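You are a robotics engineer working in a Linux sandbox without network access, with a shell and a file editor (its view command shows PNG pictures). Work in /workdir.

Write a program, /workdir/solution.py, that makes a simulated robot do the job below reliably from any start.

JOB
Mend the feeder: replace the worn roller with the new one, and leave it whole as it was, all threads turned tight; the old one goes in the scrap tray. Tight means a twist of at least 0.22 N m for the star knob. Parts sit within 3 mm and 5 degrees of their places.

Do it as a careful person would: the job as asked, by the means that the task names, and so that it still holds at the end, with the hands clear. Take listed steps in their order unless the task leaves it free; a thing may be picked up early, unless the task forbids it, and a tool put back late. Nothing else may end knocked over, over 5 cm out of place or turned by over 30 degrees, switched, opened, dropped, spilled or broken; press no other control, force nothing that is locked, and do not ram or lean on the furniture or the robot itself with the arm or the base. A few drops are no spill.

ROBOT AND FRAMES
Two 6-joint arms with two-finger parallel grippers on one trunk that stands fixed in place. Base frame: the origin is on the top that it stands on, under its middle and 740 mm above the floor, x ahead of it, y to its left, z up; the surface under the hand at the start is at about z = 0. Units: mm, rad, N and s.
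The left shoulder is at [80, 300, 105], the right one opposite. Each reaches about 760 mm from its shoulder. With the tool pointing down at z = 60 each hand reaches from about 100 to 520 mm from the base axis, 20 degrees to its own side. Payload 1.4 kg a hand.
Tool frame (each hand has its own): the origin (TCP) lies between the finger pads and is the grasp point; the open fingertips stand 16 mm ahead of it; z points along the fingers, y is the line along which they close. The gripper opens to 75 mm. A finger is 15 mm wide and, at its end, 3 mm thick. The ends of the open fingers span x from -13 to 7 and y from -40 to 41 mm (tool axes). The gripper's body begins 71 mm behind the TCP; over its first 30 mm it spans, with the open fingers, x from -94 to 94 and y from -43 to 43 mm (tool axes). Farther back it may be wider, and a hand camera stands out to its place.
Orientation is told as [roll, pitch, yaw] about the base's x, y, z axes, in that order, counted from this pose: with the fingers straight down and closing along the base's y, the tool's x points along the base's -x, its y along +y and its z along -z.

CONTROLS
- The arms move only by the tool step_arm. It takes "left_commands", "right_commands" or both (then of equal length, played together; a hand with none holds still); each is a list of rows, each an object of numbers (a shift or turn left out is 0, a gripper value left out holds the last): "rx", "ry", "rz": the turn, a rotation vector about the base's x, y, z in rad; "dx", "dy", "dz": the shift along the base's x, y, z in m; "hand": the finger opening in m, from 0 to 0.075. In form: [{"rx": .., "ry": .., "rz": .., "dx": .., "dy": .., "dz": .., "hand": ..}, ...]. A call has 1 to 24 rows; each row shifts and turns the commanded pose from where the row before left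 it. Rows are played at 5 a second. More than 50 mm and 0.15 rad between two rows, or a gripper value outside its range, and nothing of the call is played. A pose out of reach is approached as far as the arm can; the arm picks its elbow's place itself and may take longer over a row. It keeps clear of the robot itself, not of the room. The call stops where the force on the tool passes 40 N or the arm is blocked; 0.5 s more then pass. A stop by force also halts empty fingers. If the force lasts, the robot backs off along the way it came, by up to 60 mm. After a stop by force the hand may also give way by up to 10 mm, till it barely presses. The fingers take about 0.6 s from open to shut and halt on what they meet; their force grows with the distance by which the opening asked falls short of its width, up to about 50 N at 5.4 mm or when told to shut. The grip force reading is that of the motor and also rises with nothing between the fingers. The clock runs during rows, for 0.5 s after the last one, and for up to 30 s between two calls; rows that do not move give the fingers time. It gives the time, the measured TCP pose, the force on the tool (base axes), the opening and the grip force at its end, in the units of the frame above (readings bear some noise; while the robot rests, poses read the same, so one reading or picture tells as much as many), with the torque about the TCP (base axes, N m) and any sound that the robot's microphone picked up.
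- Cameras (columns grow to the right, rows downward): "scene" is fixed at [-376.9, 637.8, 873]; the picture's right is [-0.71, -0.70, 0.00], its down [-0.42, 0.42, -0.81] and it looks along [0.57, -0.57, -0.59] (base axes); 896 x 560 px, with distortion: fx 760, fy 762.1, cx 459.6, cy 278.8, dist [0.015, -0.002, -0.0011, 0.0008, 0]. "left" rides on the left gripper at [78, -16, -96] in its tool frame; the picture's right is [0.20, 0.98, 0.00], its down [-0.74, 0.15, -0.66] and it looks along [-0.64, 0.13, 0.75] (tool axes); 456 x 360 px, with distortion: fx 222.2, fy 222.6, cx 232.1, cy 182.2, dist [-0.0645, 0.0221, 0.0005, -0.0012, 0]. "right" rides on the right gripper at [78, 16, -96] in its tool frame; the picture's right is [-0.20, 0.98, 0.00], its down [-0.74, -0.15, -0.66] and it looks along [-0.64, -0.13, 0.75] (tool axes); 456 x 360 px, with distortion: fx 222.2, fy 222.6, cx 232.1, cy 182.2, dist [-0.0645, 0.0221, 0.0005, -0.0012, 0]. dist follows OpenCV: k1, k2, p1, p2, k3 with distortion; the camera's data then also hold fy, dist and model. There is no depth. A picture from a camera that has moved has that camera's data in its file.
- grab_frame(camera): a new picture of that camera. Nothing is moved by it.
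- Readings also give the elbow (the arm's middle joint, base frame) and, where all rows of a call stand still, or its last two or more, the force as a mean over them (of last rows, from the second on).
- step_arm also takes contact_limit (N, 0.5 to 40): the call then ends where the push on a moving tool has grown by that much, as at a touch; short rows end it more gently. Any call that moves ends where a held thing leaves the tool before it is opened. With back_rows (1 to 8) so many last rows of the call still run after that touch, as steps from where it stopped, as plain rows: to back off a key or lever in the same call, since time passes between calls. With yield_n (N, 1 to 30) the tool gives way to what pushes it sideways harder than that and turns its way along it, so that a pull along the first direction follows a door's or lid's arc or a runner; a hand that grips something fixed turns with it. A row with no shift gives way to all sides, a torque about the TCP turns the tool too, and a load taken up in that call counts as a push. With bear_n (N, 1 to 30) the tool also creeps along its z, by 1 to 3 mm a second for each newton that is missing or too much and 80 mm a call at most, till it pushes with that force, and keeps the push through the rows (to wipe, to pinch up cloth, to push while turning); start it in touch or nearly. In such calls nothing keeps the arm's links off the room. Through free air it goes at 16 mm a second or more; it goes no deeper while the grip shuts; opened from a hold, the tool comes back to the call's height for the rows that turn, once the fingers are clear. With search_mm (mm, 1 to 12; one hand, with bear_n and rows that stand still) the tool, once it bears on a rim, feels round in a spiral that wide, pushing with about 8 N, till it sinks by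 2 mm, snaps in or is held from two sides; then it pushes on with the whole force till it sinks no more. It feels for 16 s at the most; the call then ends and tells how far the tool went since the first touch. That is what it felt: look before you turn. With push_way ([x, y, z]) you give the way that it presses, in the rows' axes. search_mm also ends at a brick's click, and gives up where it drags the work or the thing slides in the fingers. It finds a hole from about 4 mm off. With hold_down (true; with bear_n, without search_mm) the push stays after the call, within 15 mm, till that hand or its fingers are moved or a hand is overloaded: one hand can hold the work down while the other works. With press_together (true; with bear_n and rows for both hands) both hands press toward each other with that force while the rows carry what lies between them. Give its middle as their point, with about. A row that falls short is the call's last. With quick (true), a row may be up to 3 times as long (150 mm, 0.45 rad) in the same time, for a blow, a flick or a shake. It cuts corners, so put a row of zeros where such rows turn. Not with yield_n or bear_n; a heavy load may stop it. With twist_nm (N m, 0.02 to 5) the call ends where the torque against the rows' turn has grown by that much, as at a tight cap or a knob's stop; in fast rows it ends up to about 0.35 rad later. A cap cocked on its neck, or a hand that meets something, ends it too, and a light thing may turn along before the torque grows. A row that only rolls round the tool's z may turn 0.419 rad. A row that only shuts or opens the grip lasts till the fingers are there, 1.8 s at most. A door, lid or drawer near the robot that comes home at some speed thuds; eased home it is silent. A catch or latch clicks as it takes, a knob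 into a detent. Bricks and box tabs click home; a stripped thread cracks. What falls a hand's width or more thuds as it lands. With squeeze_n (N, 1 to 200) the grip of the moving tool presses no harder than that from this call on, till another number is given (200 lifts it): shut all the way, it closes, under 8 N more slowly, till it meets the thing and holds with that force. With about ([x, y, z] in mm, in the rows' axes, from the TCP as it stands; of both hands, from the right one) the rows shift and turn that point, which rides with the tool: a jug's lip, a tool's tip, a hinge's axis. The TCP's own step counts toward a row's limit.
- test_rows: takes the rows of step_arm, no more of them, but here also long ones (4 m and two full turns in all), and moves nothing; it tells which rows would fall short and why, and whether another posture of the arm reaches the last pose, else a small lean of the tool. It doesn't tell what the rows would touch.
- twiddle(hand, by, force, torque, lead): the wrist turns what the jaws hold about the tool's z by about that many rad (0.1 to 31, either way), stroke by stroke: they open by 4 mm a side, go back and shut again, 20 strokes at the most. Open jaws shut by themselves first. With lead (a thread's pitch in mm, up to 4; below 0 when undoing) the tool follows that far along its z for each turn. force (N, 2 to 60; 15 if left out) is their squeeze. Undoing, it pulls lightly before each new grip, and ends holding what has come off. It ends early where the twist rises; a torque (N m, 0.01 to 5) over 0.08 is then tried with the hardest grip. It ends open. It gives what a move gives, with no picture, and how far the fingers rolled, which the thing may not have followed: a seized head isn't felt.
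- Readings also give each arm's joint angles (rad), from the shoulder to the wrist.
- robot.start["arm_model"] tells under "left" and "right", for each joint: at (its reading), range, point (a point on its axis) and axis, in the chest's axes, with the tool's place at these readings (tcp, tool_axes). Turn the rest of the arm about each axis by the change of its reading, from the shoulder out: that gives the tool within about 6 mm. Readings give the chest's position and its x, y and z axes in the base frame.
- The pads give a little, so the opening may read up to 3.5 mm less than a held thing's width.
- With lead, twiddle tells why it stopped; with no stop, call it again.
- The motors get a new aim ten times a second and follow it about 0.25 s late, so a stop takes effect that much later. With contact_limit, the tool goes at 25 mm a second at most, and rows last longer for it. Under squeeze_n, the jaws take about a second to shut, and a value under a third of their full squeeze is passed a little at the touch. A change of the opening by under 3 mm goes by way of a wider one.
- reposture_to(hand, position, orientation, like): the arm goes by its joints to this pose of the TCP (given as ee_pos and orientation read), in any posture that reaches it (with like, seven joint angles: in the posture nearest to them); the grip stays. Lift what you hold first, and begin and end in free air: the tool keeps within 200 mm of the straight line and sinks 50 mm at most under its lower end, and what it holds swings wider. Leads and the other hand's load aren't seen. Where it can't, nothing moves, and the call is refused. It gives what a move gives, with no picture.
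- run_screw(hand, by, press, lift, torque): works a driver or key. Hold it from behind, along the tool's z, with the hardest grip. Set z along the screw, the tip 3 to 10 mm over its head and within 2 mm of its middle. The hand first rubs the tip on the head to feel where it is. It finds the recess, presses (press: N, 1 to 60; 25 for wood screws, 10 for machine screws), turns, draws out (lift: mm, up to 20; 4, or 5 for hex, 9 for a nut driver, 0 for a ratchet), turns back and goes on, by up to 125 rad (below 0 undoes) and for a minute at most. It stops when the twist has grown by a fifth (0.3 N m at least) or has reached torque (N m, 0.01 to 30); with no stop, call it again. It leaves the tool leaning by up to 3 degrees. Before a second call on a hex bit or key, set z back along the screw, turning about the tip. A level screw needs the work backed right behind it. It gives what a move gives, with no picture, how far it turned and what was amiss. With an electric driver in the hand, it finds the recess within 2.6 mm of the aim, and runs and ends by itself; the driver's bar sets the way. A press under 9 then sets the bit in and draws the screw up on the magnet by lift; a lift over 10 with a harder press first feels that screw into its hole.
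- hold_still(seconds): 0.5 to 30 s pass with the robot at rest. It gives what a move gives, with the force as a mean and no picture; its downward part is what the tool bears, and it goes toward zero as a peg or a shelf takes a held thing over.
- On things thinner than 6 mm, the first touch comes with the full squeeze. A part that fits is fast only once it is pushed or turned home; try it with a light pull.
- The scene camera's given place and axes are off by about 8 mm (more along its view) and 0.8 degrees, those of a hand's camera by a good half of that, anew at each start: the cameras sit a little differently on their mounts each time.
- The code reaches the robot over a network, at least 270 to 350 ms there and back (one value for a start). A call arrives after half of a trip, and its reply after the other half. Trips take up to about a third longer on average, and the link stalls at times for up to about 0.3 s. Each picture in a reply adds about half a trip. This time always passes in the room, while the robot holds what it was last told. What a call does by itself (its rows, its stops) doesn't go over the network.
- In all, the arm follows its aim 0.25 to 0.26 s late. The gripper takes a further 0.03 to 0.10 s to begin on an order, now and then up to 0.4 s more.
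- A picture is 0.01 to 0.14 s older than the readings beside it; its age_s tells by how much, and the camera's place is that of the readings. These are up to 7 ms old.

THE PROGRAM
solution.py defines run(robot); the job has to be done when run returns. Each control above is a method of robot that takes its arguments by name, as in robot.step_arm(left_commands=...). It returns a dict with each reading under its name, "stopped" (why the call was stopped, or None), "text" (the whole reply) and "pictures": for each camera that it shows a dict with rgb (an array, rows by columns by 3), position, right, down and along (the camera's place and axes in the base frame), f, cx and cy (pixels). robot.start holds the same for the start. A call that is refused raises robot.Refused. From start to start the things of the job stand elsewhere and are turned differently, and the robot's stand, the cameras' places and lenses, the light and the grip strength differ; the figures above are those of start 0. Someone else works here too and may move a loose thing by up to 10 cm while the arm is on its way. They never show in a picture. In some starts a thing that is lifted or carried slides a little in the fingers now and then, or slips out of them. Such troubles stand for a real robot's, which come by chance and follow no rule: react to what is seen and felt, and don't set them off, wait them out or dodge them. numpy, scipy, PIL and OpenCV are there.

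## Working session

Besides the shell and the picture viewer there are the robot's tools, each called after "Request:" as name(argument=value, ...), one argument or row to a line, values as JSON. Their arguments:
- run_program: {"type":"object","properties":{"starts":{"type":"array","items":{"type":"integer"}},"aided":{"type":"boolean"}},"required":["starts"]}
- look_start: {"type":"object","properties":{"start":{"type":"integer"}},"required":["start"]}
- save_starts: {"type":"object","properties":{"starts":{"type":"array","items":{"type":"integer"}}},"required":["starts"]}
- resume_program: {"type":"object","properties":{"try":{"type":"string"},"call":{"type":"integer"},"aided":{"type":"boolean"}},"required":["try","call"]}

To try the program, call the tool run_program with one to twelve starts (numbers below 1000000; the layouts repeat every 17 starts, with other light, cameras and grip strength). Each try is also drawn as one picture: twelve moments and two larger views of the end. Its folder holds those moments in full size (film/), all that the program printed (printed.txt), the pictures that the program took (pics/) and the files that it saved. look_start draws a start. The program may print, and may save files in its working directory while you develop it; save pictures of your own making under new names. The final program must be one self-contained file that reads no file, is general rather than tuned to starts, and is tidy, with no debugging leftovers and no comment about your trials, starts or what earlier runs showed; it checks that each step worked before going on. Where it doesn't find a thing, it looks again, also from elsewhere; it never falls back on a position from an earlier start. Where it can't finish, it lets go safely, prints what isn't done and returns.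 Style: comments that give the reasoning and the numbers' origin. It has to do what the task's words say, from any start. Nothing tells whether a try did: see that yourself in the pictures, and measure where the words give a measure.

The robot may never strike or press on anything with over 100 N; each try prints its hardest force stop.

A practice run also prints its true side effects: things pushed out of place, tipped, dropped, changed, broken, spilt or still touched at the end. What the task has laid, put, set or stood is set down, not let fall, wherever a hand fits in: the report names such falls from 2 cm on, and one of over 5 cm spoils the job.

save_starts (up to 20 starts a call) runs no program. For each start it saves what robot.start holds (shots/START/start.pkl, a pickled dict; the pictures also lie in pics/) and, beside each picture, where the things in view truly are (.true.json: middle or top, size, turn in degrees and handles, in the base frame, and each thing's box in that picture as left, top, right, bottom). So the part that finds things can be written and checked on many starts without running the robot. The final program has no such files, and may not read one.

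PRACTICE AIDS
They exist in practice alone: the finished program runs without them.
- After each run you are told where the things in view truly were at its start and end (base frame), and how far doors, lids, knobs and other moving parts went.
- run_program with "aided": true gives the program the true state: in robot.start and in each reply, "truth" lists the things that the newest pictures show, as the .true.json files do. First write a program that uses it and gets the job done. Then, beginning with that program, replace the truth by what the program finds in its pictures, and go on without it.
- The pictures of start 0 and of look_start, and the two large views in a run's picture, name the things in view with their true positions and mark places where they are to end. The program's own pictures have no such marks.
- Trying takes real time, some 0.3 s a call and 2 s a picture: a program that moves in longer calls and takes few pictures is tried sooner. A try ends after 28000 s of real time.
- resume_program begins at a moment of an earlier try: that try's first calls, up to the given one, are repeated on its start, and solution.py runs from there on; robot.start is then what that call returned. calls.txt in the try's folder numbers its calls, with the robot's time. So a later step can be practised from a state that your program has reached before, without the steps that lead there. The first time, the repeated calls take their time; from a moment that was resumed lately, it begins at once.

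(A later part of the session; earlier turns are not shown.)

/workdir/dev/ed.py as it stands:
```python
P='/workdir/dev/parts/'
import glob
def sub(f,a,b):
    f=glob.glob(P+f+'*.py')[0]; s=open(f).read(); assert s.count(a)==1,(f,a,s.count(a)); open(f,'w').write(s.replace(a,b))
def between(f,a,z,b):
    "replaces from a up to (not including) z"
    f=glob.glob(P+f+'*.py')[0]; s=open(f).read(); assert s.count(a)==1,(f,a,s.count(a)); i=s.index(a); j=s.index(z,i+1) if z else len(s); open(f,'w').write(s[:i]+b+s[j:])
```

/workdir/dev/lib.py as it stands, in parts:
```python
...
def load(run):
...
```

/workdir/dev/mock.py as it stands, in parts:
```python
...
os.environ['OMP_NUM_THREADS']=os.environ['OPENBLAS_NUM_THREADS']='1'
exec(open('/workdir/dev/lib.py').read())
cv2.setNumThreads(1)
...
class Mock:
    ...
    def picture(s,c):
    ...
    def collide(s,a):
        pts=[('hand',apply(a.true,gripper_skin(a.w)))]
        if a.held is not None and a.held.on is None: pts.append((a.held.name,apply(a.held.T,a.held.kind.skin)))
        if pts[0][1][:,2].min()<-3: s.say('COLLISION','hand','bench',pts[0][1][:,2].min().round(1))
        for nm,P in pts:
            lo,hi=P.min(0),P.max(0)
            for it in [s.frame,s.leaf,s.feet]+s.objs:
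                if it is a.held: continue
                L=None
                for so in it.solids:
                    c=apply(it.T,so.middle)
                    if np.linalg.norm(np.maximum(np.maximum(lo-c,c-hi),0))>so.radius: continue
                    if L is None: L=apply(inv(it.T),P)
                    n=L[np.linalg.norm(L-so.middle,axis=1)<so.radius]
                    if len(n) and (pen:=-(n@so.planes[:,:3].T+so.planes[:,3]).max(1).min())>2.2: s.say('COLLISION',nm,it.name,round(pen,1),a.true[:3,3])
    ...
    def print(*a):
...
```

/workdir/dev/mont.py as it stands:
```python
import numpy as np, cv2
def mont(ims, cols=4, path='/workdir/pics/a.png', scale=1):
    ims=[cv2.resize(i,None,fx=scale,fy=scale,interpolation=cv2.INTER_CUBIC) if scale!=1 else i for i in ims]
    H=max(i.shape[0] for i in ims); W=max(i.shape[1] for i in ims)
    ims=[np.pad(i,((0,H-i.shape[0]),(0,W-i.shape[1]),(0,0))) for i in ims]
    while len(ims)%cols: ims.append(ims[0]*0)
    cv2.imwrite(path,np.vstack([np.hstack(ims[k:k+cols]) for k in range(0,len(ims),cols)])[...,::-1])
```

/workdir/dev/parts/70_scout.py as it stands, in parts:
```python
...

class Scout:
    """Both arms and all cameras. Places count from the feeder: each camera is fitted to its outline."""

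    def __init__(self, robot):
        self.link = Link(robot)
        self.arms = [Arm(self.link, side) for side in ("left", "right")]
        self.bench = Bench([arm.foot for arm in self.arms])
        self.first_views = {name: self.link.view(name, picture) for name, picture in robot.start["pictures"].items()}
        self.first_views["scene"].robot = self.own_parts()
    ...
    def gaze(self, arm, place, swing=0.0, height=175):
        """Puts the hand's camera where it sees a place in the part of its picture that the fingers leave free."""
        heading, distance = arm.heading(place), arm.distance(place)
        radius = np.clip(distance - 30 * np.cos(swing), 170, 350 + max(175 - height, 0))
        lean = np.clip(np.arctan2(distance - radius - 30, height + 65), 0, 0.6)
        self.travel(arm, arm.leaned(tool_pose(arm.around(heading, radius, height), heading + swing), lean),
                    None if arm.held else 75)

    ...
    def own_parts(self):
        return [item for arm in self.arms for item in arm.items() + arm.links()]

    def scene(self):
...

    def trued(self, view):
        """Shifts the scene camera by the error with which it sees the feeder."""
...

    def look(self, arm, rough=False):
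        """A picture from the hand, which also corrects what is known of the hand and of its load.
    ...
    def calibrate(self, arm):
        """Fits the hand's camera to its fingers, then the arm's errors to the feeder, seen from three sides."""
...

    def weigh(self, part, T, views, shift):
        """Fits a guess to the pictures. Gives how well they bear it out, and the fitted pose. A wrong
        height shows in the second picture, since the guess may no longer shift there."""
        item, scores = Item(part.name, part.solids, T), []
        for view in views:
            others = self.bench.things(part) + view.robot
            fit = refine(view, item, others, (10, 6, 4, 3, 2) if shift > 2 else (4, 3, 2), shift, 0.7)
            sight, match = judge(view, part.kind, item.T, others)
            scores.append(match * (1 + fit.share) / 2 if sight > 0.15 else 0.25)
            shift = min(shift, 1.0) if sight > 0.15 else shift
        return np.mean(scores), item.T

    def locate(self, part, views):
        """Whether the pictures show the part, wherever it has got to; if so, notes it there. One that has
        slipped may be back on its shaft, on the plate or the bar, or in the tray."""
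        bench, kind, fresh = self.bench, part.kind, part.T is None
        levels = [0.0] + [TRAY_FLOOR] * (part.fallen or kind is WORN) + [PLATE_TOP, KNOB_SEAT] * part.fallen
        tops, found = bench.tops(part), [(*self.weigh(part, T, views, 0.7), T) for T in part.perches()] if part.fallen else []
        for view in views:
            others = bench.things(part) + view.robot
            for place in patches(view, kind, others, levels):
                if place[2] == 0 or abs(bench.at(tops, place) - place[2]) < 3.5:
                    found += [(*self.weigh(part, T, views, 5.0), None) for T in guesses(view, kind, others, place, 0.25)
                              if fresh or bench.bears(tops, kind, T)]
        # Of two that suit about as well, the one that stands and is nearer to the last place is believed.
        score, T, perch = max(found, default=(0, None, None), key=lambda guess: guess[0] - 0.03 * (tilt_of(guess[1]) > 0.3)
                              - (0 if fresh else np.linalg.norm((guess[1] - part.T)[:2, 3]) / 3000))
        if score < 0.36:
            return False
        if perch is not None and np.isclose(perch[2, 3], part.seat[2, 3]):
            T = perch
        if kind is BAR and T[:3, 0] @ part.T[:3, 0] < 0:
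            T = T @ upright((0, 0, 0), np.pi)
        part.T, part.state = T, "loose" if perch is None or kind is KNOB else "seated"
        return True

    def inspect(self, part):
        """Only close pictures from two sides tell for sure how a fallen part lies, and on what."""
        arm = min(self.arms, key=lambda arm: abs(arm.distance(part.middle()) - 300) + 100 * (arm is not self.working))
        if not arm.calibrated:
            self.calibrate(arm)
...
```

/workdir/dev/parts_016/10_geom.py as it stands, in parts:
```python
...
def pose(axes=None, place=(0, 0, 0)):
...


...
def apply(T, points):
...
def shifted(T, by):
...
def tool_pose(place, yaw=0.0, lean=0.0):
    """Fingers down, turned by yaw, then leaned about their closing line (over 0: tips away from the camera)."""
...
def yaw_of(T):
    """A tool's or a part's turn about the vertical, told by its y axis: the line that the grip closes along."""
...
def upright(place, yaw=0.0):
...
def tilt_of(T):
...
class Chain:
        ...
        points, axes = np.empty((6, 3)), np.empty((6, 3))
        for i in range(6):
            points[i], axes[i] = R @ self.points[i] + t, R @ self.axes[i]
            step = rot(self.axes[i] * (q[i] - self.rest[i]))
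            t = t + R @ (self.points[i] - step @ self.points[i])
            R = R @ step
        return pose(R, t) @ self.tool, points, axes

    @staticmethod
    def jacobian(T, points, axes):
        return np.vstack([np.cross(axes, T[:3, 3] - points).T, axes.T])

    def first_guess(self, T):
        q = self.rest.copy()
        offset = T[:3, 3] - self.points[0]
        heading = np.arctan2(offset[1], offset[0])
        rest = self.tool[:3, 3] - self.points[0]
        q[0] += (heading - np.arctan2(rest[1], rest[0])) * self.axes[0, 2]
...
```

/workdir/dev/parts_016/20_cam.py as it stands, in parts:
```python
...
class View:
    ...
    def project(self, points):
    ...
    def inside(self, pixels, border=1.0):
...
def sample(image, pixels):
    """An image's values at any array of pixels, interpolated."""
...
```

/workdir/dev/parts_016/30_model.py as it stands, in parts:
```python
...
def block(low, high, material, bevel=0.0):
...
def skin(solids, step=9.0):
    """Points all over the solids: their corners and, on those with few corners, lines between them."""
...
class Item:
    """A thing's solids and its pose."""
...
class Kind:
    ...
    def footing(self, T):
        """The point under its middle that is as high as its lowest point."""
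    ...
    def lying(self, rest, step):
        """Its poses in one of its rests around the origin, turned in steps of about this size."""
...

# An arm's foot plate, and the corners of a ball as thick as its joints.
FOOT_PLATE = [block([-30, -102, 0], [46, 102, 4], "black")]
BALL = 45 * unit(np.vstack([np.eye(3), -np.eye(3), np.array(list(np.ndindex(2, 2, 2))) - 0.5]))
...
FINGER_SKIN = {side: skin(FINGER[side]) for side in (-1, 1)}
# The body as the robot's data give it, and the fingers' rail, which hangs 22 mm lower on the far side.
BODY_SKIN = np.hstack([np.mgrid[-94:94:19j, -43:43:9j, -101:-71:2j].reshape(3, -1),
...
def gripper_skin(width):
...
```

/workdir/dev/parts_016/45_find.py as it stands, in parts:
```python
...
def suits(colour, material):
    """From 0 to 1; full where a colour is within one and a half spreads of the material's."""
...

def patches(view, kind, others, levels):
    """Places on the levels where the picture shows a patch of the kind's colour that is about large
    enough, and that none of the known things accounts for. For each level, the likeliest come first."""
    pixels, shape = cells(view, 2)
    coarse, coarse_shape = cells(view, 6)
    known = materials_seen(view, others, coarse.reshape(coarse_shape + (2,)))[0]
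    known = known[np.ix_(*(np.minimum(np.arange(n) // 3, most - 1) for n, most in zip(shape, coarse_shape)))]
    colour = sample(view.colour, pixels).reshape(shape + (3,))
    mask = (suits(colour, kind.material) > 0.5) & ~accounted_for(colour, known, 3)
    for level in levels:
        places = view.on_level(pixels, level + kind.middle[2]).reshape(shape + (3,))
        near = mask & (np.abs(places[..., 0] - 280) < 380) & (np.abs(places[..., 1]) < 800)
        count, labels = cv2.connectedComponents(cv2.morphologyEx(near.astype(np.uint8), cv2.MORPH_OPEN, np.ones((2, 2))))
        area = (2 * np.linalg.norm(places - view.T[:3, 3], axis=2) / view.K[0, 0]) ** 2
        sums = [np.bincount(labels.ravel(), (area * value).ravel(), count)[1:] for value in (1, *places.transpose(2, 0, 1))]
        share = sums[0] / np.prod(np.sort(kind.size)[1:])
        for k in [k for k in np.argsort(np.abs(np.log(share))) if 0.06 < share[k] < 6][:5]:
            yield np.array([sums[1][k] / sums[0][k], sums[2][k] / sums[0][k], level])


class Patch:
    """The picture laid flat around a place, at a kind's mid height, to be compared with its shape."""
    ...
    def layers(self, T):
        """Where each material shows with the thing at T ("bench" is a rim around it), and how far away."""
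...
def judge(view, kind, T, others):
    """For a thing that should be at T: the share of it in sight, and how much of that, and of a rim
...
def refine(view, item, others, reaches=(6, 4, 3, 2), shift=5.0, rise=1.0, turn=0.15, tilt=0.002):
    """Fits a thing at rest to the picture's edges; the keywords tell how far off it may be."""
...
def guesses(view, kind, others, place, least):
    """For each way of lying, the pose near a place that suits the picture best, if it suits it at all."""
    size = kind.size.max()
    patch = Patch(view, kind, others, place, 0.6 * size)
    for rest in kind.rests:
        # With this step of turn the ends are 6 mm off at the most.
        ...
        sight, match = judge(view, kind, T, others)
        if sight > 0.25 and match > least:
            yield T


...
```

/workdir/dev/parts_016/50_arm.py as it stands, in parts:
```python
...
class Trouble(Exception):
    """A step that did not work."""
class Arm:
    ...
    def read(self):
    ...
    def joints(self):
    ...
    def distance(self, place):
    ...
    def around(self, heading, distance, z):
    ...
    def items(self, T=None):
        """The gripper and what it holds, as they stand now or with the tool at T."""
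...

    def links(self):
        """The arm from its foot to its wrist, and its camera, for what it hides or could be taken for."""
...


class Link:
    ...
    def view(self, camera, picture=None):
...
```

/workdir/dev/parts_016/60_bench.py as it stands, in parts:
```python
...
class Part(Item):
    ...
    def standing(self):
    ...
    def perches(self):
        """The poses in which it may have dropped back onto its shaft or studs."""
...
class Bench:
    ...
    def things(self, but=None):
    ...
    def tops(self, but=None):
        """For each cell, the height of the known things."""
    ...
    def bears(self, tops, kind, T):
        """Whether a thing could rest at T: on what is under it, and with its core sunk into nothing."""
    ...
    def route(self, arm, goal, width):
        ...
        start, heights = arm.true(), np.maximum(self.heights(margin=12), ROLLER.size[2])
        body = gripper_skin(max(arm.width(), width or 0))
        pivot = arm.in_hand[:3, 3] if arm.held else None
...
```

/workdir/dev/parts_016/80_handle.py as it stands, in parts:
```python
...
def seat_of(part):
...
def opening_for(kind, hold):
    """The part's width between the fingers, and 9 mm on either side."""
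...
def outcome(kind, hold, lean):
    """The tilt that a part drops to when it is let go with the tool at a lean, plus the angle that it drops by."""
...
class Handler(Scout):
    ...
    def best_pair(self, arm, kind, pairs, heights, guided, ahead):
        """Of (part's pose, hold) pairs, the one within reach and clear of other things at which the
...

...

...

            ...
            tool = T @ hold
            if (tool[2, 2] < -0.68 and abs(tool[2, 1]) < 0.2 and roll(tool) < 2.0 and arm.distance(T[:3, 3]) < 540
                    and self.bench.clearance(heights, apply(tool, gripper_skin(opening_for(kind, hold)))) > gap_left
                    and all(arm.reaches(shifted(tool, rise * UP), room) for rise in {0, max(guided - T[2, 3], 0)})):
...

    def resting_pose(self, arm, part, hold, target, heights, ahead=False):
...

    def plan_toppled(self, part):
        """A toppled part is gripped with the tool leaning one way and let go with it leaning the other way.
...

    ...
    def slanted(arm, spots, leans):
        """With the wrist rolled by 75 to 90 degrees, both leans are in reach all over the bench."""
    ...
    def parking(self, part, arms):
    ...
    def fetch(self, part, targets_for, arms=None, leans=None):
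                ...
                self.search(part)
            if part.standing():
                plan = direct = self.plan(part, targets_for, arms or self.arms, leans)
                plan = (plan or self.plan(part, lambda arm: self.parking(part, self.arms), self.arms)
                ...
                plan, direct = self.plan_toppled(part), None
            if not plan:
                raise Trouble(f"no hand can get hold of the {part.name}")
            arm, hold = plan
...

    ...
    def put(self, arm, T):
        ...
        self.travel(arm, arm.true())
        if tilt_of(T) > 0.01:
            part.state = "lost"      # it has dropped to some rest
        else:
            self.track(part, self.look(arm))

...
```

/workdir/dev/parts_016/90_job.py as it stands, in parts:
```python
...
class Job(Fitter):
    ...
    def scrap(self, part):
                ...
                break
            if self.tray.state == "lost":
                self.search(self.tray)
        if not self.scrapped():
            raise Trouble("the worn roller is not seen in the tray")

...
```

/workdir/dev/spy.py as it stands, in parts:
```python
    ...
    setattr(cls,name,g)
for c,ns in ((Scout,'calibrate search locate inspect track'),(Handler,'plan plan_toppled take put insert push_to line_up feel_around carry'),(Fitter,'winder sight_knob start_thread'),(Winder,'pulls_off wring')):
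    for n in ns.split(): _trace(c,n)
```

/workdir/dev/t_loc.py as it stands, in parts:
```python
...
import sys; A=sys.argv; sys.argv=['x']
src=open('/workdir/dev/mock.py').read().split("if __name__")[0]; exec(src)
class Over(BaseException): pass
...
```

View /workdir/pics/a.png

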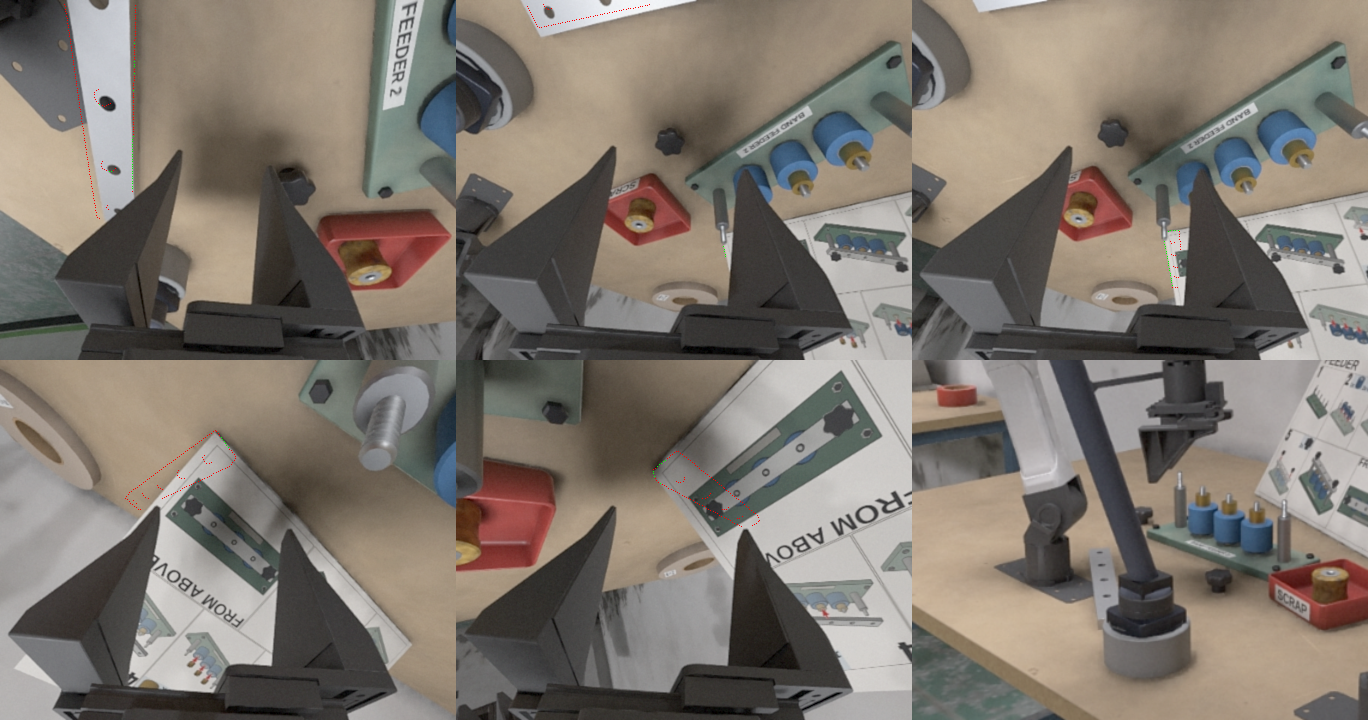

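```bash
cd /workdir; cat >> dev/lib.py <<'E'
def state(run,n):
    "the job as the wrapper pickled it, without a robot"
    KINDS={k:v for k,v in globals().items() if isinstance(v,Kind)}
    SH={**KINDS,**{k+'.solids':v.solids for k,v in KINDS.items()},'FRAME':FRAME,'robot':None}
    class Un(pickle.Unpickler):
        def persistent_load(s,k): return SH[k]
        def find_class(s,m,k): return globals()[k] if m=='sol' else super().find_class(m,k)
    SH['first']=Un(open(f'/workdir/runs/{run}/first.pkl','rb')).load()
    job=Job.__new__(Job); job.__dict__.update(Un(open(f'/workdir/runs/{run}/state_{n}.pkl','rb')).load()[1]); return job
def view_at(job,L,n):
    "picture n of the log, as the job would have had it"
    c=[e for e in L if e['what']=='call' and e['n']<=n]; job.link.reading=[e for e in c if e['name']!='grab_frame'][-1]['reply']
    cam=c[-1]['args']['camera']; v=job.link.view(cam,c[-1]['reply']['pictures'][cam])
    if cam=='scene': v.robot=job.own_parts(); return job.trued(v)
    e=[e for e in L if e['what']=='look' and e['n']==n][0]; a=job.arms[cam=='right']; a.errors=e['errors']; a.last_fix=a.read(); v.T=e['T']; v.robot=job.own_parts(); return v
E
cat > /tmp/t7.py <<'E'
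exec(open('/workdir/dev/lib.py').read())
L=load('017_start28'); job=state('017_start28',181); bar=job.bench.bar; T0=bar.T; Tt=upright(np.array([92,211,0])+job.bench.frame.T[:3,3]-[320,200,0],np.radians(57))
for n in (183,185,186,188,190,192):
    v=view_at(job,L,n); o=job.bench.things(bar)+v.robot; it=Item('',BAR.solids,Tt); f=refine(v,it,o,(10,6,4,3,2),5,.7)
    print(n,'true: judge',np.round(judge(v,BAR,it.T,o),2),'share %.2f least %.2f n %d'%(f.share,f.least,f.count),it.T[:3,3])
    for p in patches(v,BAR,o,[0]):
        print('   patch',p.round())
        for T in guesses(v,BAR,o,p,0.25):
            it=Item('',BAR.solids,T); f=refine(v,it,o,(10,6,4,3,2),5,.7); print('       guess',it.T[:3,3].round(),np.degrees(yaw_of(it.T)).round(),np.round(judge(v,BAR,it.T,o),2),'share %.2f least %.2f n %d'%(f.share,f.least,f.count),job.bench.bears(job.bench.tops(bar),BAR,T))
    if n in(183,186):
        px=v.project(apply(Tt,[[x,9,14] for x in range(-120,121,30)])); print(sample(v.colour,px)[v.inside(px)].T)
E
python3 /tmp/t7.py
```

```text
183 true: judge [0.29 0.88] share 0.48 least 0.34 n 80 [ 92.31 206.47  -0.72]
   patch [ 551. -549.    0.]
       guess [ 565. -585.    0.] -69.0 [0.57 0.88] share 0.00 least 0.00 n 0 True
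   patch [ 60. 157.   0.]
   patch [123. 242.   0.]
   patch [ 18. -55.   0.]
       guess [59. 35. -0.] 64.0 [0.43 0.41] share 0.06 least 0.00 n 8 True
[[ 0.39  0.45  0.51  0.54  0.54  0.51]
 [-0.1  -0.13 -0.15 -0.15 -0.16 -0.16]
 [ 0.14  0.2   0.22  0.23  0.23  0.22]]
185 true: judge [0.2  0.96] share 1.00 least 1.00 n 109 [ 93.55 206.97   0.03]
   patch [17.  3.  0.]
   patch [ 57. 131.   0.]
   patch [586. 247.   0.]
       guess [546. 247.  -0.] 72.0 [0.7  0.48] share 0.47 least 0.00 n 66 True
186 true: judge [0.75 0.34] share 0.58 least 0.27 n 53 [ 92.39 208.27  -0.22]
   patch [ 152. -536.    0.]
       guess [ 112. -527.    0.] 1.0 [0.65 0.48] share 0.39 least 0.00 n 54 True
   patch [543. 180.   0.]
       guess [523. 164.  -0.] 69.0 [0.84 0.44] share 0.43 least 0.08 n 36 True
   patch [-7.  3.  0.]
   patch [ 612. -260.    0.]
       guess [ 796. -145.    1.] 86.0 [0.73 0.34] share 0.41 least 0.00 n 43 True
   patch [608. 399.   0.]
       guess [578. 306.  -0.] 69.0 [0.82 0.38] share 0.35 least 0.14 n 29 True
[[ 0.27  0.26  0.24  0.21  0.15  0.1   0.04  0.06  0.11]
 [-0.16 -0.16 -0.16 -0.16 -0.16 -0.15 -0.15 -0.15 -0.14]
 [ 0.24  0.23  0.24  0.23  0.23  0.23  0.22  0.22  0.21]]
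188 true: judge [0. 0.] share 0.00 least 0.00 n 0 [ 93.03 211.9    0.  ]
   patch [26.  1.  0.]
   patch [589. 279.   0.]
       guess [552. 267.  -0.] 72.0 [0.71 0.49] share 0.47 least 0.11 n 68 True
   patch [575. -51.   0.]
       guess [571. -43.   0.] -29.0 [0.64 0.88] share 0.57 least 0.53 n 30 True
   patch [ 48. 104.   0.]
190 true: judge [0. 0.] share 0.00 least 0.00 n 0 [ 93.03 211.9    0.  ]
   patch [512.  40.   0.]
       guess [504. 130.   0.] 72.0 [0.6  0.64] share 0.51 least 0.54 n 110 True
   patch [ 628. -307.    0.]
   patch [551. 313.   0.]
       guess [556. 289.  -0.] 72.0 [0.55 0.92] share 0.70 least 0.02 n 75 True
   patch [611.  91.   0.]
       guess [504. 130.   0.] 72.0 [0.6  0.64] share 0.51 least 0.54 n 110 True
192 true: judge [0. 0.] share 0.00 least 0.00 n 0 [ 93.03 211.9    0.  ]
   patch [608.  47.   0.]
       guess [503. 127.  -0.] 72.0 [0.57 0.44] share 0.28 least 0.05 n 47 True
   patch [ 598. -610.    0.]
   patch [548.  60.   0.]
       guess [504. 128.  -0.] 71.0 [0.56 0.44] share 0.28 least 0.05 n 46 True
```

```bash
cd /workdir; cat > /tmp/e5.py <<'E'
exec(open('/workdir/dev/ed.py').read())
# body model
between('30','# The body as the robot',None,'''# The body as the robot's data give it, up to where only the camera's stalk goes on, and the fingers'
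# rail, which hangs 22 mm lower on the far side.
BODY_SKIN = np.hstack([np.mgrid[-94:16:12j, -45:45:10j, -101:-71:2j].reshape(3, -1),
                       np.mgrid[-96:-68:5j, -46:46:13j, -49:-49:1j].reshape(3, -1)]).T
''')
sub('30','''# An arm's foot plate, and the corners of a ball as thick as its joints.
FOOT_PLATE = [block([-30, -102, 0], [46, 102, 4], "black")]''','''# An arm's foot plate, the post between the arms, and the corners of a ball as thick as their joints.
FOOT_PLATE = [block([-30, -102, 0], [46, 102, 1], "black")]
POST = Item("robot", [rod(45, 0, 100, "black", sides=12)], np.eye(4))''')
sub('50','''    def links(self):''','''    def skin(self, width):
        """Points all over the gripper (tool frame), with its camera: a 20 mm cube, just behind the lens, on a stalk."""
        camera = apply(self.mount, [0, 0, -10])
        return np.vstack([BODY_SKIN, camera + BALL * 0.45, np.linspace([16, 0, -98], camera + 8 * UP, 8)]
                         + [FINGER_SKIN[side] + [0, side * width / 2, 0] for side in (-1, 1)])

    def links(self):''')
sub('60','body = gripper_skin(max(','body = arm.skin(max(')
sub('80','gripper_skin(opening_for(kind, hold))','arm.skin(opening_for(kind, hold))')
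sub('70','for item in arm.items() + arm.links()]','for item in arm.items() + arm.links()] + [POST]')
sub('80','arm.distance(T[:3, 3]) < 540','arm.distance(T[:3, 3]) < 640')
# finding
sub('45','def patches(view, kind, others, levels):','def patches(view, kind, others, levels, expected=None):')
sub('45','''        for k in [k for k in np.argsort(np.abs(np.log(share))) if 0.06 < share[k] < 6][:5]:
            yield np.array([sums[1][k] / sums[0][k], sums[2][k] / sums[0][k], level])''','''        centres = np.column_stack([sums[1] / sums[0], sums[2] / sums[0], np.full(count - 1, level)])
        odd = np.abs(np.log(share)) + (0 if expected is None else np.linalg.norm(centres - expected, axis=1) / 150)
        yield from centres[[k for k in np.argsort(odd) if 0.06 < share[k] < 6][:5]]''')
sub('45','if sight > 0.25 and match > least:','if sight > 0.15 and match > least:')
sub('70','''        radius = np.clip(distance - 30''','''        swing = np.copysign(max(abs(swing), min((200 - distance) / 70, 1.4)), swing)      # near the foot: from the side
        radius = np.clip(distance - 30''')
between('70','    def weigh(',None,'''    def weigh(self, part, T, views, shift):
        """Fits a guess to the pictures. Gives how well their colours and edges bear it out, and the fitted
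        pose. A wrong height shows in the second picture, since the guess may no longer shift there."""
        item, scores = Item(part.name, part.solids, T), []
        for view in views:
            others = self.bench.things(part) + view.robot
            fit = refine(view, item, others, (10, 7, 5, 3, 2, 2) if shift > 2 else (4, 3, 2), shift, 0.7)
            sight, match = judge(view, part.kind, item.T, others)
            scores.append(match * np.sqrt(fit.share * fit.least) if sight > 0.12 else 0.1)
            shift = min(shift, 1.5) if sight > 0.12 else shift
        return np.mean(scores), item.T

    def locate(self, part, views, least):
        """Whether the pictures show the part, wherever it has got to; if so, notes it there. One that has
        slipped may be back on its shaft, on the plate or the bar, or in the tray."""
        bench, kind, last = self.bench, part.kind, None if part.T is None else part.kind.footing(part.T) * [1, 1, 0]
        levels = [0.0] + [TRAY_FLOOR] * (part.fallen or kind is WORN) + [PLATE_TOP, KNOB_SEAT] * part.fallen
        tops, found = bench.tops(part), [(*self.weigh(part, T, views, 0.7), T) for T in part.perches()] if part.fallen else []
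        for view in views:
            others = bench.things(part) + view.robot
            for place in patches(view, kind, others, levels, last):
                if place[2] == 0 or abs(bench.at(tops, place) - place[2]) < 3.5:
                    found += [(*self.weigh(part, T, views, 5.0), None) for T in guesses(view, kind, others, place, 0.25)
                              if last is None or bench.bears(tops, kind, T)]

        def belief(guess):
            """The leaflet's drawings look like the parts, so it counts against a guess to be far from the last place."""
            far = 0 if last is None else min(max(np.linalg.norm(guess[1][:2, 3] - last[:2]) - 100, 0) / 1200, 0.25)
            return guess[0] - 0.03 * (tilt_of(guess[1]) > 0.3) - far

        if not found or belief(max(found, key=belief)) < least:
            return False
        _, T, perch = max(found, key=belief)
        if perch is not None and np.isclose(perch[2, 3], part.seat[2, 3]):
            T = perch
        if kind is BAR and T[:3, 0] @ part.T[:3, 0] < 0:
            T = T @ upright((0, 0, 0), np.pi)
        part.T, part.state = T, "loose" if perch is None or kind is KNOB else "seated"
        return True

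    def inspect(self, part):
        """Only close pictures from two sides tell for sure how a part lies, and on what."""
        arm = min(self.arms, key=lambda arm: abs(arm.distance(part.middle()) - 300) + 100 * (arm is not self.working))
        if not arm.calibrated:
            self.calibrate(arm)
        place, views = part.middle(), []
        for swing in (0.8, -0.8):
            self.gaze(arm, place, swing, min(place[2] + 75 + part.kind.size[0], 175))
            views.append(self.look(arm))
        return self.locate(part, views, SURE)

    def lookouts(self, last):
        """Pictures of ever more of the bench: around the last place first, and now and then the scene's."""
        if self.working and last is not None:
            self.gaze(self.working, last)
            yield self.look(self.working)
        last = self.bench.frame.T[:3, 3] if last is None else last
        stations = [(arm, arm.around(heading, distance, 0)) for arm in self.arms
                    for heading in np.radians([-75, -50, -25, 0, 25, 50, 75]) for distance in (150, 360)]
        stations.sort(key=lambda station: np.linalg.norm(station[1] - last) + 150 * (station[0] is not self.working))
        for count, (arm, place) in enumerate(stations):
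            if count % 4 == 0:
                yield self.scene()
            if not arm.calibrated:
                self.calibrate(arm)
            self.gaze(arm, place, 0.01 * (-1) ** (count // 2))
            yield self.look(arm)

    def search(self, part, views=()):
        """Finds a part that is lost or has not been seen yet, in the pictures at hand or in new ones. At the
        start a plain sighting will do: the hand looks again before it grips."""
        last = part.T
        if last is None and any(self.locate(part, [view], SURE) and part.standing() for view in views):
            return
        part.T, part.state = last, "lost"
        for view in chain(views, self.lookouts(None if last is None else part.middle())):
            if self.locate(part, [view], LIKELY) and self.inspect(part):
                return
            part.T, part.state = last, "lost"
        raise Trouble(f"the {part.name} was not found")

    def track(self, part, view):
        """Corrects a loose part's place by a close picture. False if it had to be searched for."""
        score, T = self.weigh(part, part.T, [view], 5.0)
        if score > SURE:
            part.T = T
        else:
            self.search(part, [view])
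        return score > SURE
''')
sub('70','''class Scout:''','''# Scores of a guess at a part's pose: right ones reach 0.4 to 0.9 in close pictures, wrong ones stay under 0.2.
SURE, LIKELY = 0.28, 0.1


class Scout:''')
# planning
between('80','    def plan_toppled(','    @staticmethod\n    def slanted','''    def plan_awkward(self, part):
        """Any grip that gets a part out of a tight corner to a free place: at a slant, or off the bar's middle.
        A toppled part is let go with the tool leaning the other way. That turns it by up to 78 degrees, and it
        drops onto its end; where there is no room for that, it is laid across the arm's heading for next time."""
        kind, axis, options = part.kind, part.T[:3, 2], []
        if abs(axis[2]) > 0.9:
            yaws = yaw_of(part.T) + np.arange(0, 6.28, max(kind.period, ANY_YAW[1]))
        else:
            yaws = np.arctan2(axis[1], axis[0]) + np.arange(0, 6.28, np.pi if kind is KNOB else np.pi / 2)
        middle = kind.grip_height * UP if part.standing() else kind.skin.mean(0)
        slants, offsets = (SLANTS[1:5], range(-100, 101, 20)) if kind is BAR else (SLANTS, [0])
        for yaw, slant, offset, back in product(yaws, slants, offsets, (0, 3, 6)):
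            tool = tool_pose(apply(part.T, middle + [offset, 0, 0]), yaw, slant) @ pose(None, -GRIP_POINT - back * UP)
            hold = inv(part.T) @ tool
            tilt, last = min((outcome(kind, hold, lean), lean) for lean in SLANTS)
            options.append((tilt + 0.02 * back + 0.05 * abs(slant) + abs(offset) / 200, hold, last))
        spots = {arm: self.bench.spots(part, [arm])[:4] for arm in self.arms}
        for heights in (self.bench.heights(part, 3), self.bench.heights(part, 0)):
            for _, hold, last in sorted(options, key=lambda option: option[0]):
                for arm in sorted(self.arms, key=lambda arm: arm is not self.working):
                    if self.best_pair(arm, kind, [(part.T, hold)], heights, 0.0, True):
                        targets = self.parking(part, [arm]) if part.standing() else self.slanted(arm, spots[arm], [last])
                        if any(self.resting_pose(arm, part, hold, target, heights, True) is not None for target in targets):
                            return arm, hold
        return None

''')
between('80','            if part.standing():\n                plan = direct','            if not plan:\n','''            plan = direct = part.standing() and self.plan(part, targets_for, arms or self.arms, leans)
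            plan = (plan or part.standing() and self.plan(part, lambda arm: self.parking(part, self.arms), self.arms)
                    or self.plan_awkward(part))
''')
sub('80','''        if tilt_of(T) > 0.01:
            part.state = "lost"      # it has dropped to some rest
''','''        if tilt_of(T) > 0.01:
            self.search(part)      # it has dropped to some rest
''')
sub('90','''                break
            if self.tray.state == "lost":
                self.search(self.tray)
''','''                break
''')
f='/workdir/dev/mock.py'; s=open(f).read()
s=s.replace("gripper_skin(a.w)","a.m.skin(a.w)"); open(f,'w').write(s)
E
python3 /tmp/e5.py; sed -i 's/plan_toppled/plan_awkward/' dev/spy.py; cat > /tmp/t7.py <<'E'
exec(open('/workdir/dev/lib.py').read())
L=load('017_start28'); job=state('017_start28',181); bar=job.bench.bar; T0=bar.T; Tt=upright(np.array([92,211,0])+job.bench.frame.T[:3,3]-[320,200,0],np.radians(57))
for ns in ((183,),(185,),(186,),(188,),(190,192)):
    vs=[view_at(job,L,n) for n in ns]; bar.T=T0; t=time.time(); print(ns,job.locate(bar,vs,LIKELY),bar.T[:3,3],np.degrees(yaw_of(bar.T)),job.weigh(bar,bar.T,vs,1)[0],time.time()-t)
bar.T=Tt; bar.state='loose'
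t=time.time(); print(job.plan(bar,lambda a:[seat_of(bar)],job.arms),time.time()-t); r=job.plan_awkward(bar); print(r and (r[0].side,r[1]),time.time()-t)
E
python3 /tmp/t7.py
```

```text
(183,) False [162.99 165.39  -0.33] 61.550531100282505 0.0 0.7230658531188965
(185,) False [162.99 165.39  -0.33] 61.550531100282505 0.0 0.7915256023406982
(186,) False [162.99 165.39  -0.33] 61.550531100282505 0.00013469755450620357 1.2024867534637451
(188,) True [570.6  -43.39   0.13] 151.14872916833997 0.48310890517439725 1.4121458530426025
(190, 192) False [162.99 165.39  -0.33] 61.550531100282505 0.1 2.8083713054656982
None 0.02189326286315918
('left', array([[  0.96,   0.  ,   0.3 , -43.84],
       [  0.  ,  -1.  ,   0.  ,  -0.  ],
       [  0.3 ,   0.  ,  -0.96,  21.42],
       [  0.  ,   0.  ,   0.  ,   1.  ]])) 0.2043745517730713
```

```bash
cd /workdir; cat > /tmp/t8.py <<'E'
exec(open('/workdir/dev/lib.py').read())
L=load('017_start28'); job=state('017_start28',181); bar=job.bench.bar; T0=bar.T; Tt=upright(np.array([92,211,0])+job.bench.frame.T[:3,3]-[320,200,0],np.radians(57))
ims=[]
for n in (183,185,186):
    v=view_at(job,L,n); o=job.bench.things(bar)+v.robot; print(n,'true',job.weigh(bar,Tt,[v],5)[0],judge(v,BAR,Tt,o))
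    for p in list(patches(v,BAR,o,[0],T0[:3,3]))[:2]:
        P=Patch(v,BAR,o,p,162); r=sorted(map(P.slide,BAR.lying(BAR.rests[0],0.12)),key=lambda f:-f[0])[:3]
        print(' ',p.round(),[(round(s),T[:2,3].round(),np.degrees(yaw_of(T)).round(),np.round(judge(v,BAR,T,o),2),round(job.weigh(bar,T,[v],5)[0],2)) for s,T in r])
    P=Patch(v,BAR,o,Tt[:3,3],0); a=sample(v.rgb,P.pixels); b=np.dstack([P.suits['alu'],P.suits['bench'],P.telling&~P.covered])*255
    ims.append(cv2.resize(np.vstack([a,b.astype('uint8')]),(450,900),interpolation=cv2.INTER_NEAREST))
cv2.imwrite('/workdir/pics/a.png',np.hstack(ims)[...,::-1])
E
python3 /tmp/t8.py
```

```text
183 true 0.35355960415910526 (np.float64(0.313893653516295), np.float32(0.82670087))
  [ 60. 157.   0.] [(248, array([168.,  22.]), np.float64(69.0), array([0.14, 0.01]), np.float64(0.0)), (235, array([172.,  35.]), np.float64(62.0), array([0.32, 0.01]), np.float64(0.0)), (220, array([172.,  40.]), np.float64(76.0), array([0.17, 0.01]), np.float64(0.0))]
  [123. 242.   0.] [(297, array([105., 116.]), np.float64(-7.0), array([0.56, 0.12]), np.float64(0.0)), (290, array([100.,  84.]), np.float64(-0.0), array([0.31, 0.  ]), np.float64(0.0)), (268, array([105., 120.]), np.float64(-14.0), array([0.6 , 0.15]), np.float64(0.0))]
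185 true 0.9612601399224248 (np.float64(0.12104283054003724), np.float32(0.86754555))
  [ 57. 131.   0.] [(381, array([196.,  45.]), np.float64(76.0), array([0.49, 0.01]), np.float64(0.0)), (375, array([196.,  45.]), np.float64(69.0), array([0.54, 0.01]), np.float64(0.0)), (370, array([219., -31.]), np.float64(55.0), array([0.3 , 0.05]), np.float64(0.0))]
  [586. 247.   0.] [(298, array([546., 247.]), np.float64(69.0), array([0.71, 0.47]), np.float64(0.02)), (275, array([546., 251.]), np.float64(76.0), array([0.7 , 0.43]), np.float64(0.02)), (248, array([546., 242.]), np.float64(62.0), array([0.74, 0.38]), np.float64(0.02))]
186 true 0.5051486349692937 (np.float64(0.31299212598425197), np.float32(0.7065762))
  [543. 180.   0.] [(377, array([521., 167.]), np.float64(69.0), array([0.84, 0.49]), np.float64(0.08)), (315, array([525., 180.]), np.float64(62.0), array([0.98, 0.39]), np.float64(0.07)), (311, array([516., 162.]), np.float64(76.0), array([0.72, 0.45]), np.float64(0.01))]
  [154. 303.   0.] [(188, array([ -8., 461.]), np.float64(55.0), array([1.  , 0.01]), np.float64(0.0)), (162, array([ -4., 447.]), np.float64(62.0), array([1.  , 0.01]), np.float64(0.0)), (151, array([ -4., 465.]), np.float64(48.0), array([1.  , 0.01]), np.float64(0.0))]
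```

View /workdir/pics/a.png

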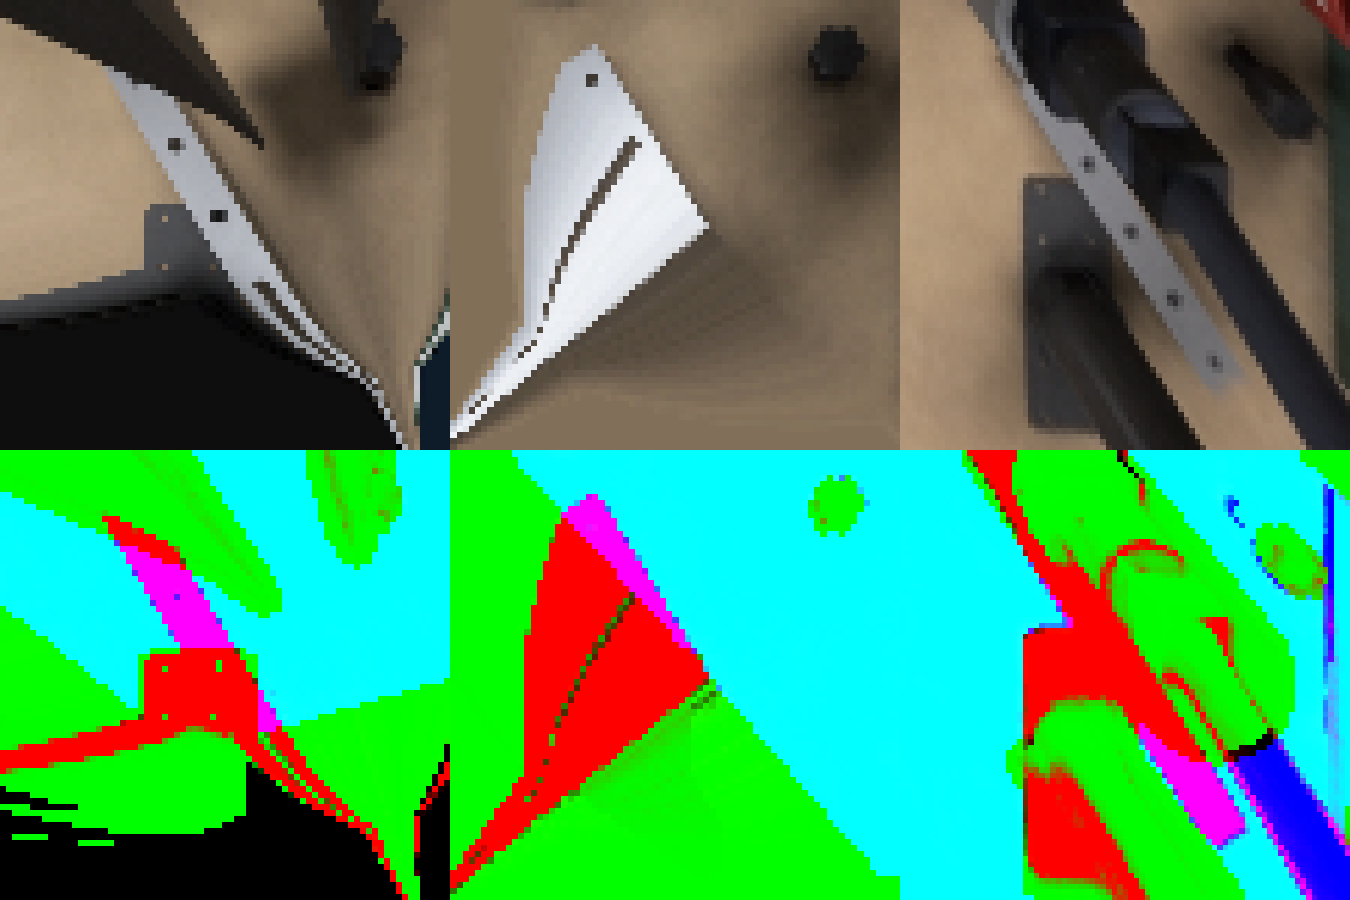

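```bash
cd /workdir; cat > /tmp/e6.py <<'E'
exec(open('/workdir/dev/ed.py').read())
between('45','        """Slides the shape over the picture','        _, top, _, at = cv2.minMaxLoc(score)\n        return top, shifted','''        """Slides the shape over the picture; gives the best score and the pose there. The rim can only
        count against it, or bare bench would outdo a thing that is mostly hidden."""
        weight = self.telling & ~self.covered
        worth = {m: (value - 1) * 0.6 if m == "bench" else value - 0.45 for m, value in self.suits.items()}
        score = sum(cv2.matchTemplate(worth[m] * weight, layer.astype(np.float32), cv2.TM_CCORR)
                    for m, layer in self.layers(shifted(lying, self.place))[0].items())
''')
E
python3 /tmp/e6.py; python3 /tmp/t8.py; python3 /tmp/t7.py; cat dev/t_find.py
```

```text
183 true 0.35355960415910526 (np.float64(0.313893653516295), np.float32(0.82670087))
  [ 60. 157.   0.] [(72, array([ 91., 215.]), np.float64(62.0), array([0.26, 0.93]), np.float64(0.35)), (66, array([ 96., 211.]), np.float64(55.0), array([0.31, 0.8 ]), np.float64(0.35)), (61, array([37., 94.]), np.float64(69.0), array([0.24, 0.87]), np.float64(0.35))]
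  [123. 242.   0.] [(69, array([ 87., 206.]), np.float64(62.0), array([0.24, 0.92]), np.float64(0.35)), (65, array([ 96., 206.]), np.float64(55.0), array([0.3 , 0.78]), np.float64(0.35)), (54, array([ 60., 156.]), np.float64(69.0), array([0.21, 0.8 ]), np.float64(0.3))]
185 true 0.9612601399224248 (np.float64(0.12104283054003724), np.float32(0.86754555))
  [ 57. 131.   0.] [(49, array([ 93., 212.]), np.float64(62.0), array([0.2, 0.9]), np.float64(0.96)), (47, array([ 97., 203.]), np.float64(55.0), array([0.25, 0.83]), np.float64(0.96)), (31, array([ 84., 216.]), np.float64(69.0), array([0.18, 0.75]), np.float64(0.96))]
  [586. 247.   0.] [(164, array([541., 233.]), np.float64(69.0), array([0.71, 0.46]), np.float64(0.02)), (152, array([546., 251.]), np.float64(76.0), array([0.7 , 0.43]), np.float64(0.02)), (120, array([537., 220.]), np.float64(62.0), array([0.74, 0.35]), np.float64(0.02))]
186 true 0.5051486349692937 (np.float64(0.31299212598425197), np.float32(0.7065762))
  [543. 180.   0.] [(204, array([516., 158.]), np.float64(69.0), array([0.82, 0.5 ]), np.float64(0.01)), (153, array([525., 176.]), np.float64(62.0), array([0.98, 0.38]), np.float64(0.07)), (150, array([516., 144.]), np.float64(76.0), array([0.7 , 0.39]), np.float64(0.01))]
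  [154. 303.   0.] [(49, array([109., 200.]), np.float64(69.0), array([0.22, 0.61]), np.float64(0.51)), (43, array([118., 195.]), np.float64(76.0), array([0.19, 0.64]), np.float64(0.51)), (43, array([100., 204.]), np.float64(62.0), array([0.26, 0.64]), np.float64(0.52))]
(183,) True [ 92.28 206.46  -0.75] 58.82098132615874 0.361057382085514 0.8423969745635986
(185,) True [ 93.54 206.97   0.02] 58.71959503618984 0.961198091487209 0.9089701175689697
(186,) True [ 93.02 208.46  -0.11] 57.843789859961696 0.5128248491753412 1.305821180343628
(188,) True [570.6  -43.39   0.13] 151.14872916833997 0.48310890517439725 1.1281726360321045
(190, 192) False [162.99 165.39  -0.33] 61.550531100282505 0.1 1.7959632873535156
None 0.018593549728393555
('left', array([[  0.96,   0.  ,   0.3 , -43.84],
       [  0.  ,  -1.  ,   0.  ,  -0.  ],
       [  0.3 ,   0.  ,  -0.96,  21.42],
       [  0.  ,   0.  ,   0.  ,   1.  ]])) 0.1553332805633545
exec(open('/workdir/dev/lib.py').read())
for s in range(17):
    st=pickle.load(open(f'shots/{s}/start.pkl','rb')); v=mkview(st['pictures']['scene']); others=[]; out=[]
    for kind,tr,least in ((FEEDER,LAY[s][0],0.15),(ROLLER,LAY[s][1],0.4),(TRAY,LAY[s][2],0.4)):
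        t=time.time(); T=find(v,kind,others,least=least); t=time.time()-t
        if T is None: out.append(f'none {t:.1f}s'); continue
        out.append(f'{(apply(T,kind.middle)[:2]-tr).round()} y{np.degrees(yaw_of(T)):.0f} t{np.degrees(tilt_of(T)):.0f} {np.round(judge(v,kind,T,others),2)} {t:.1f}s'); others.append(Item('x',kind.solids,T))
    print(s,v.T[:3,3].round(),' | '.join(out))
```

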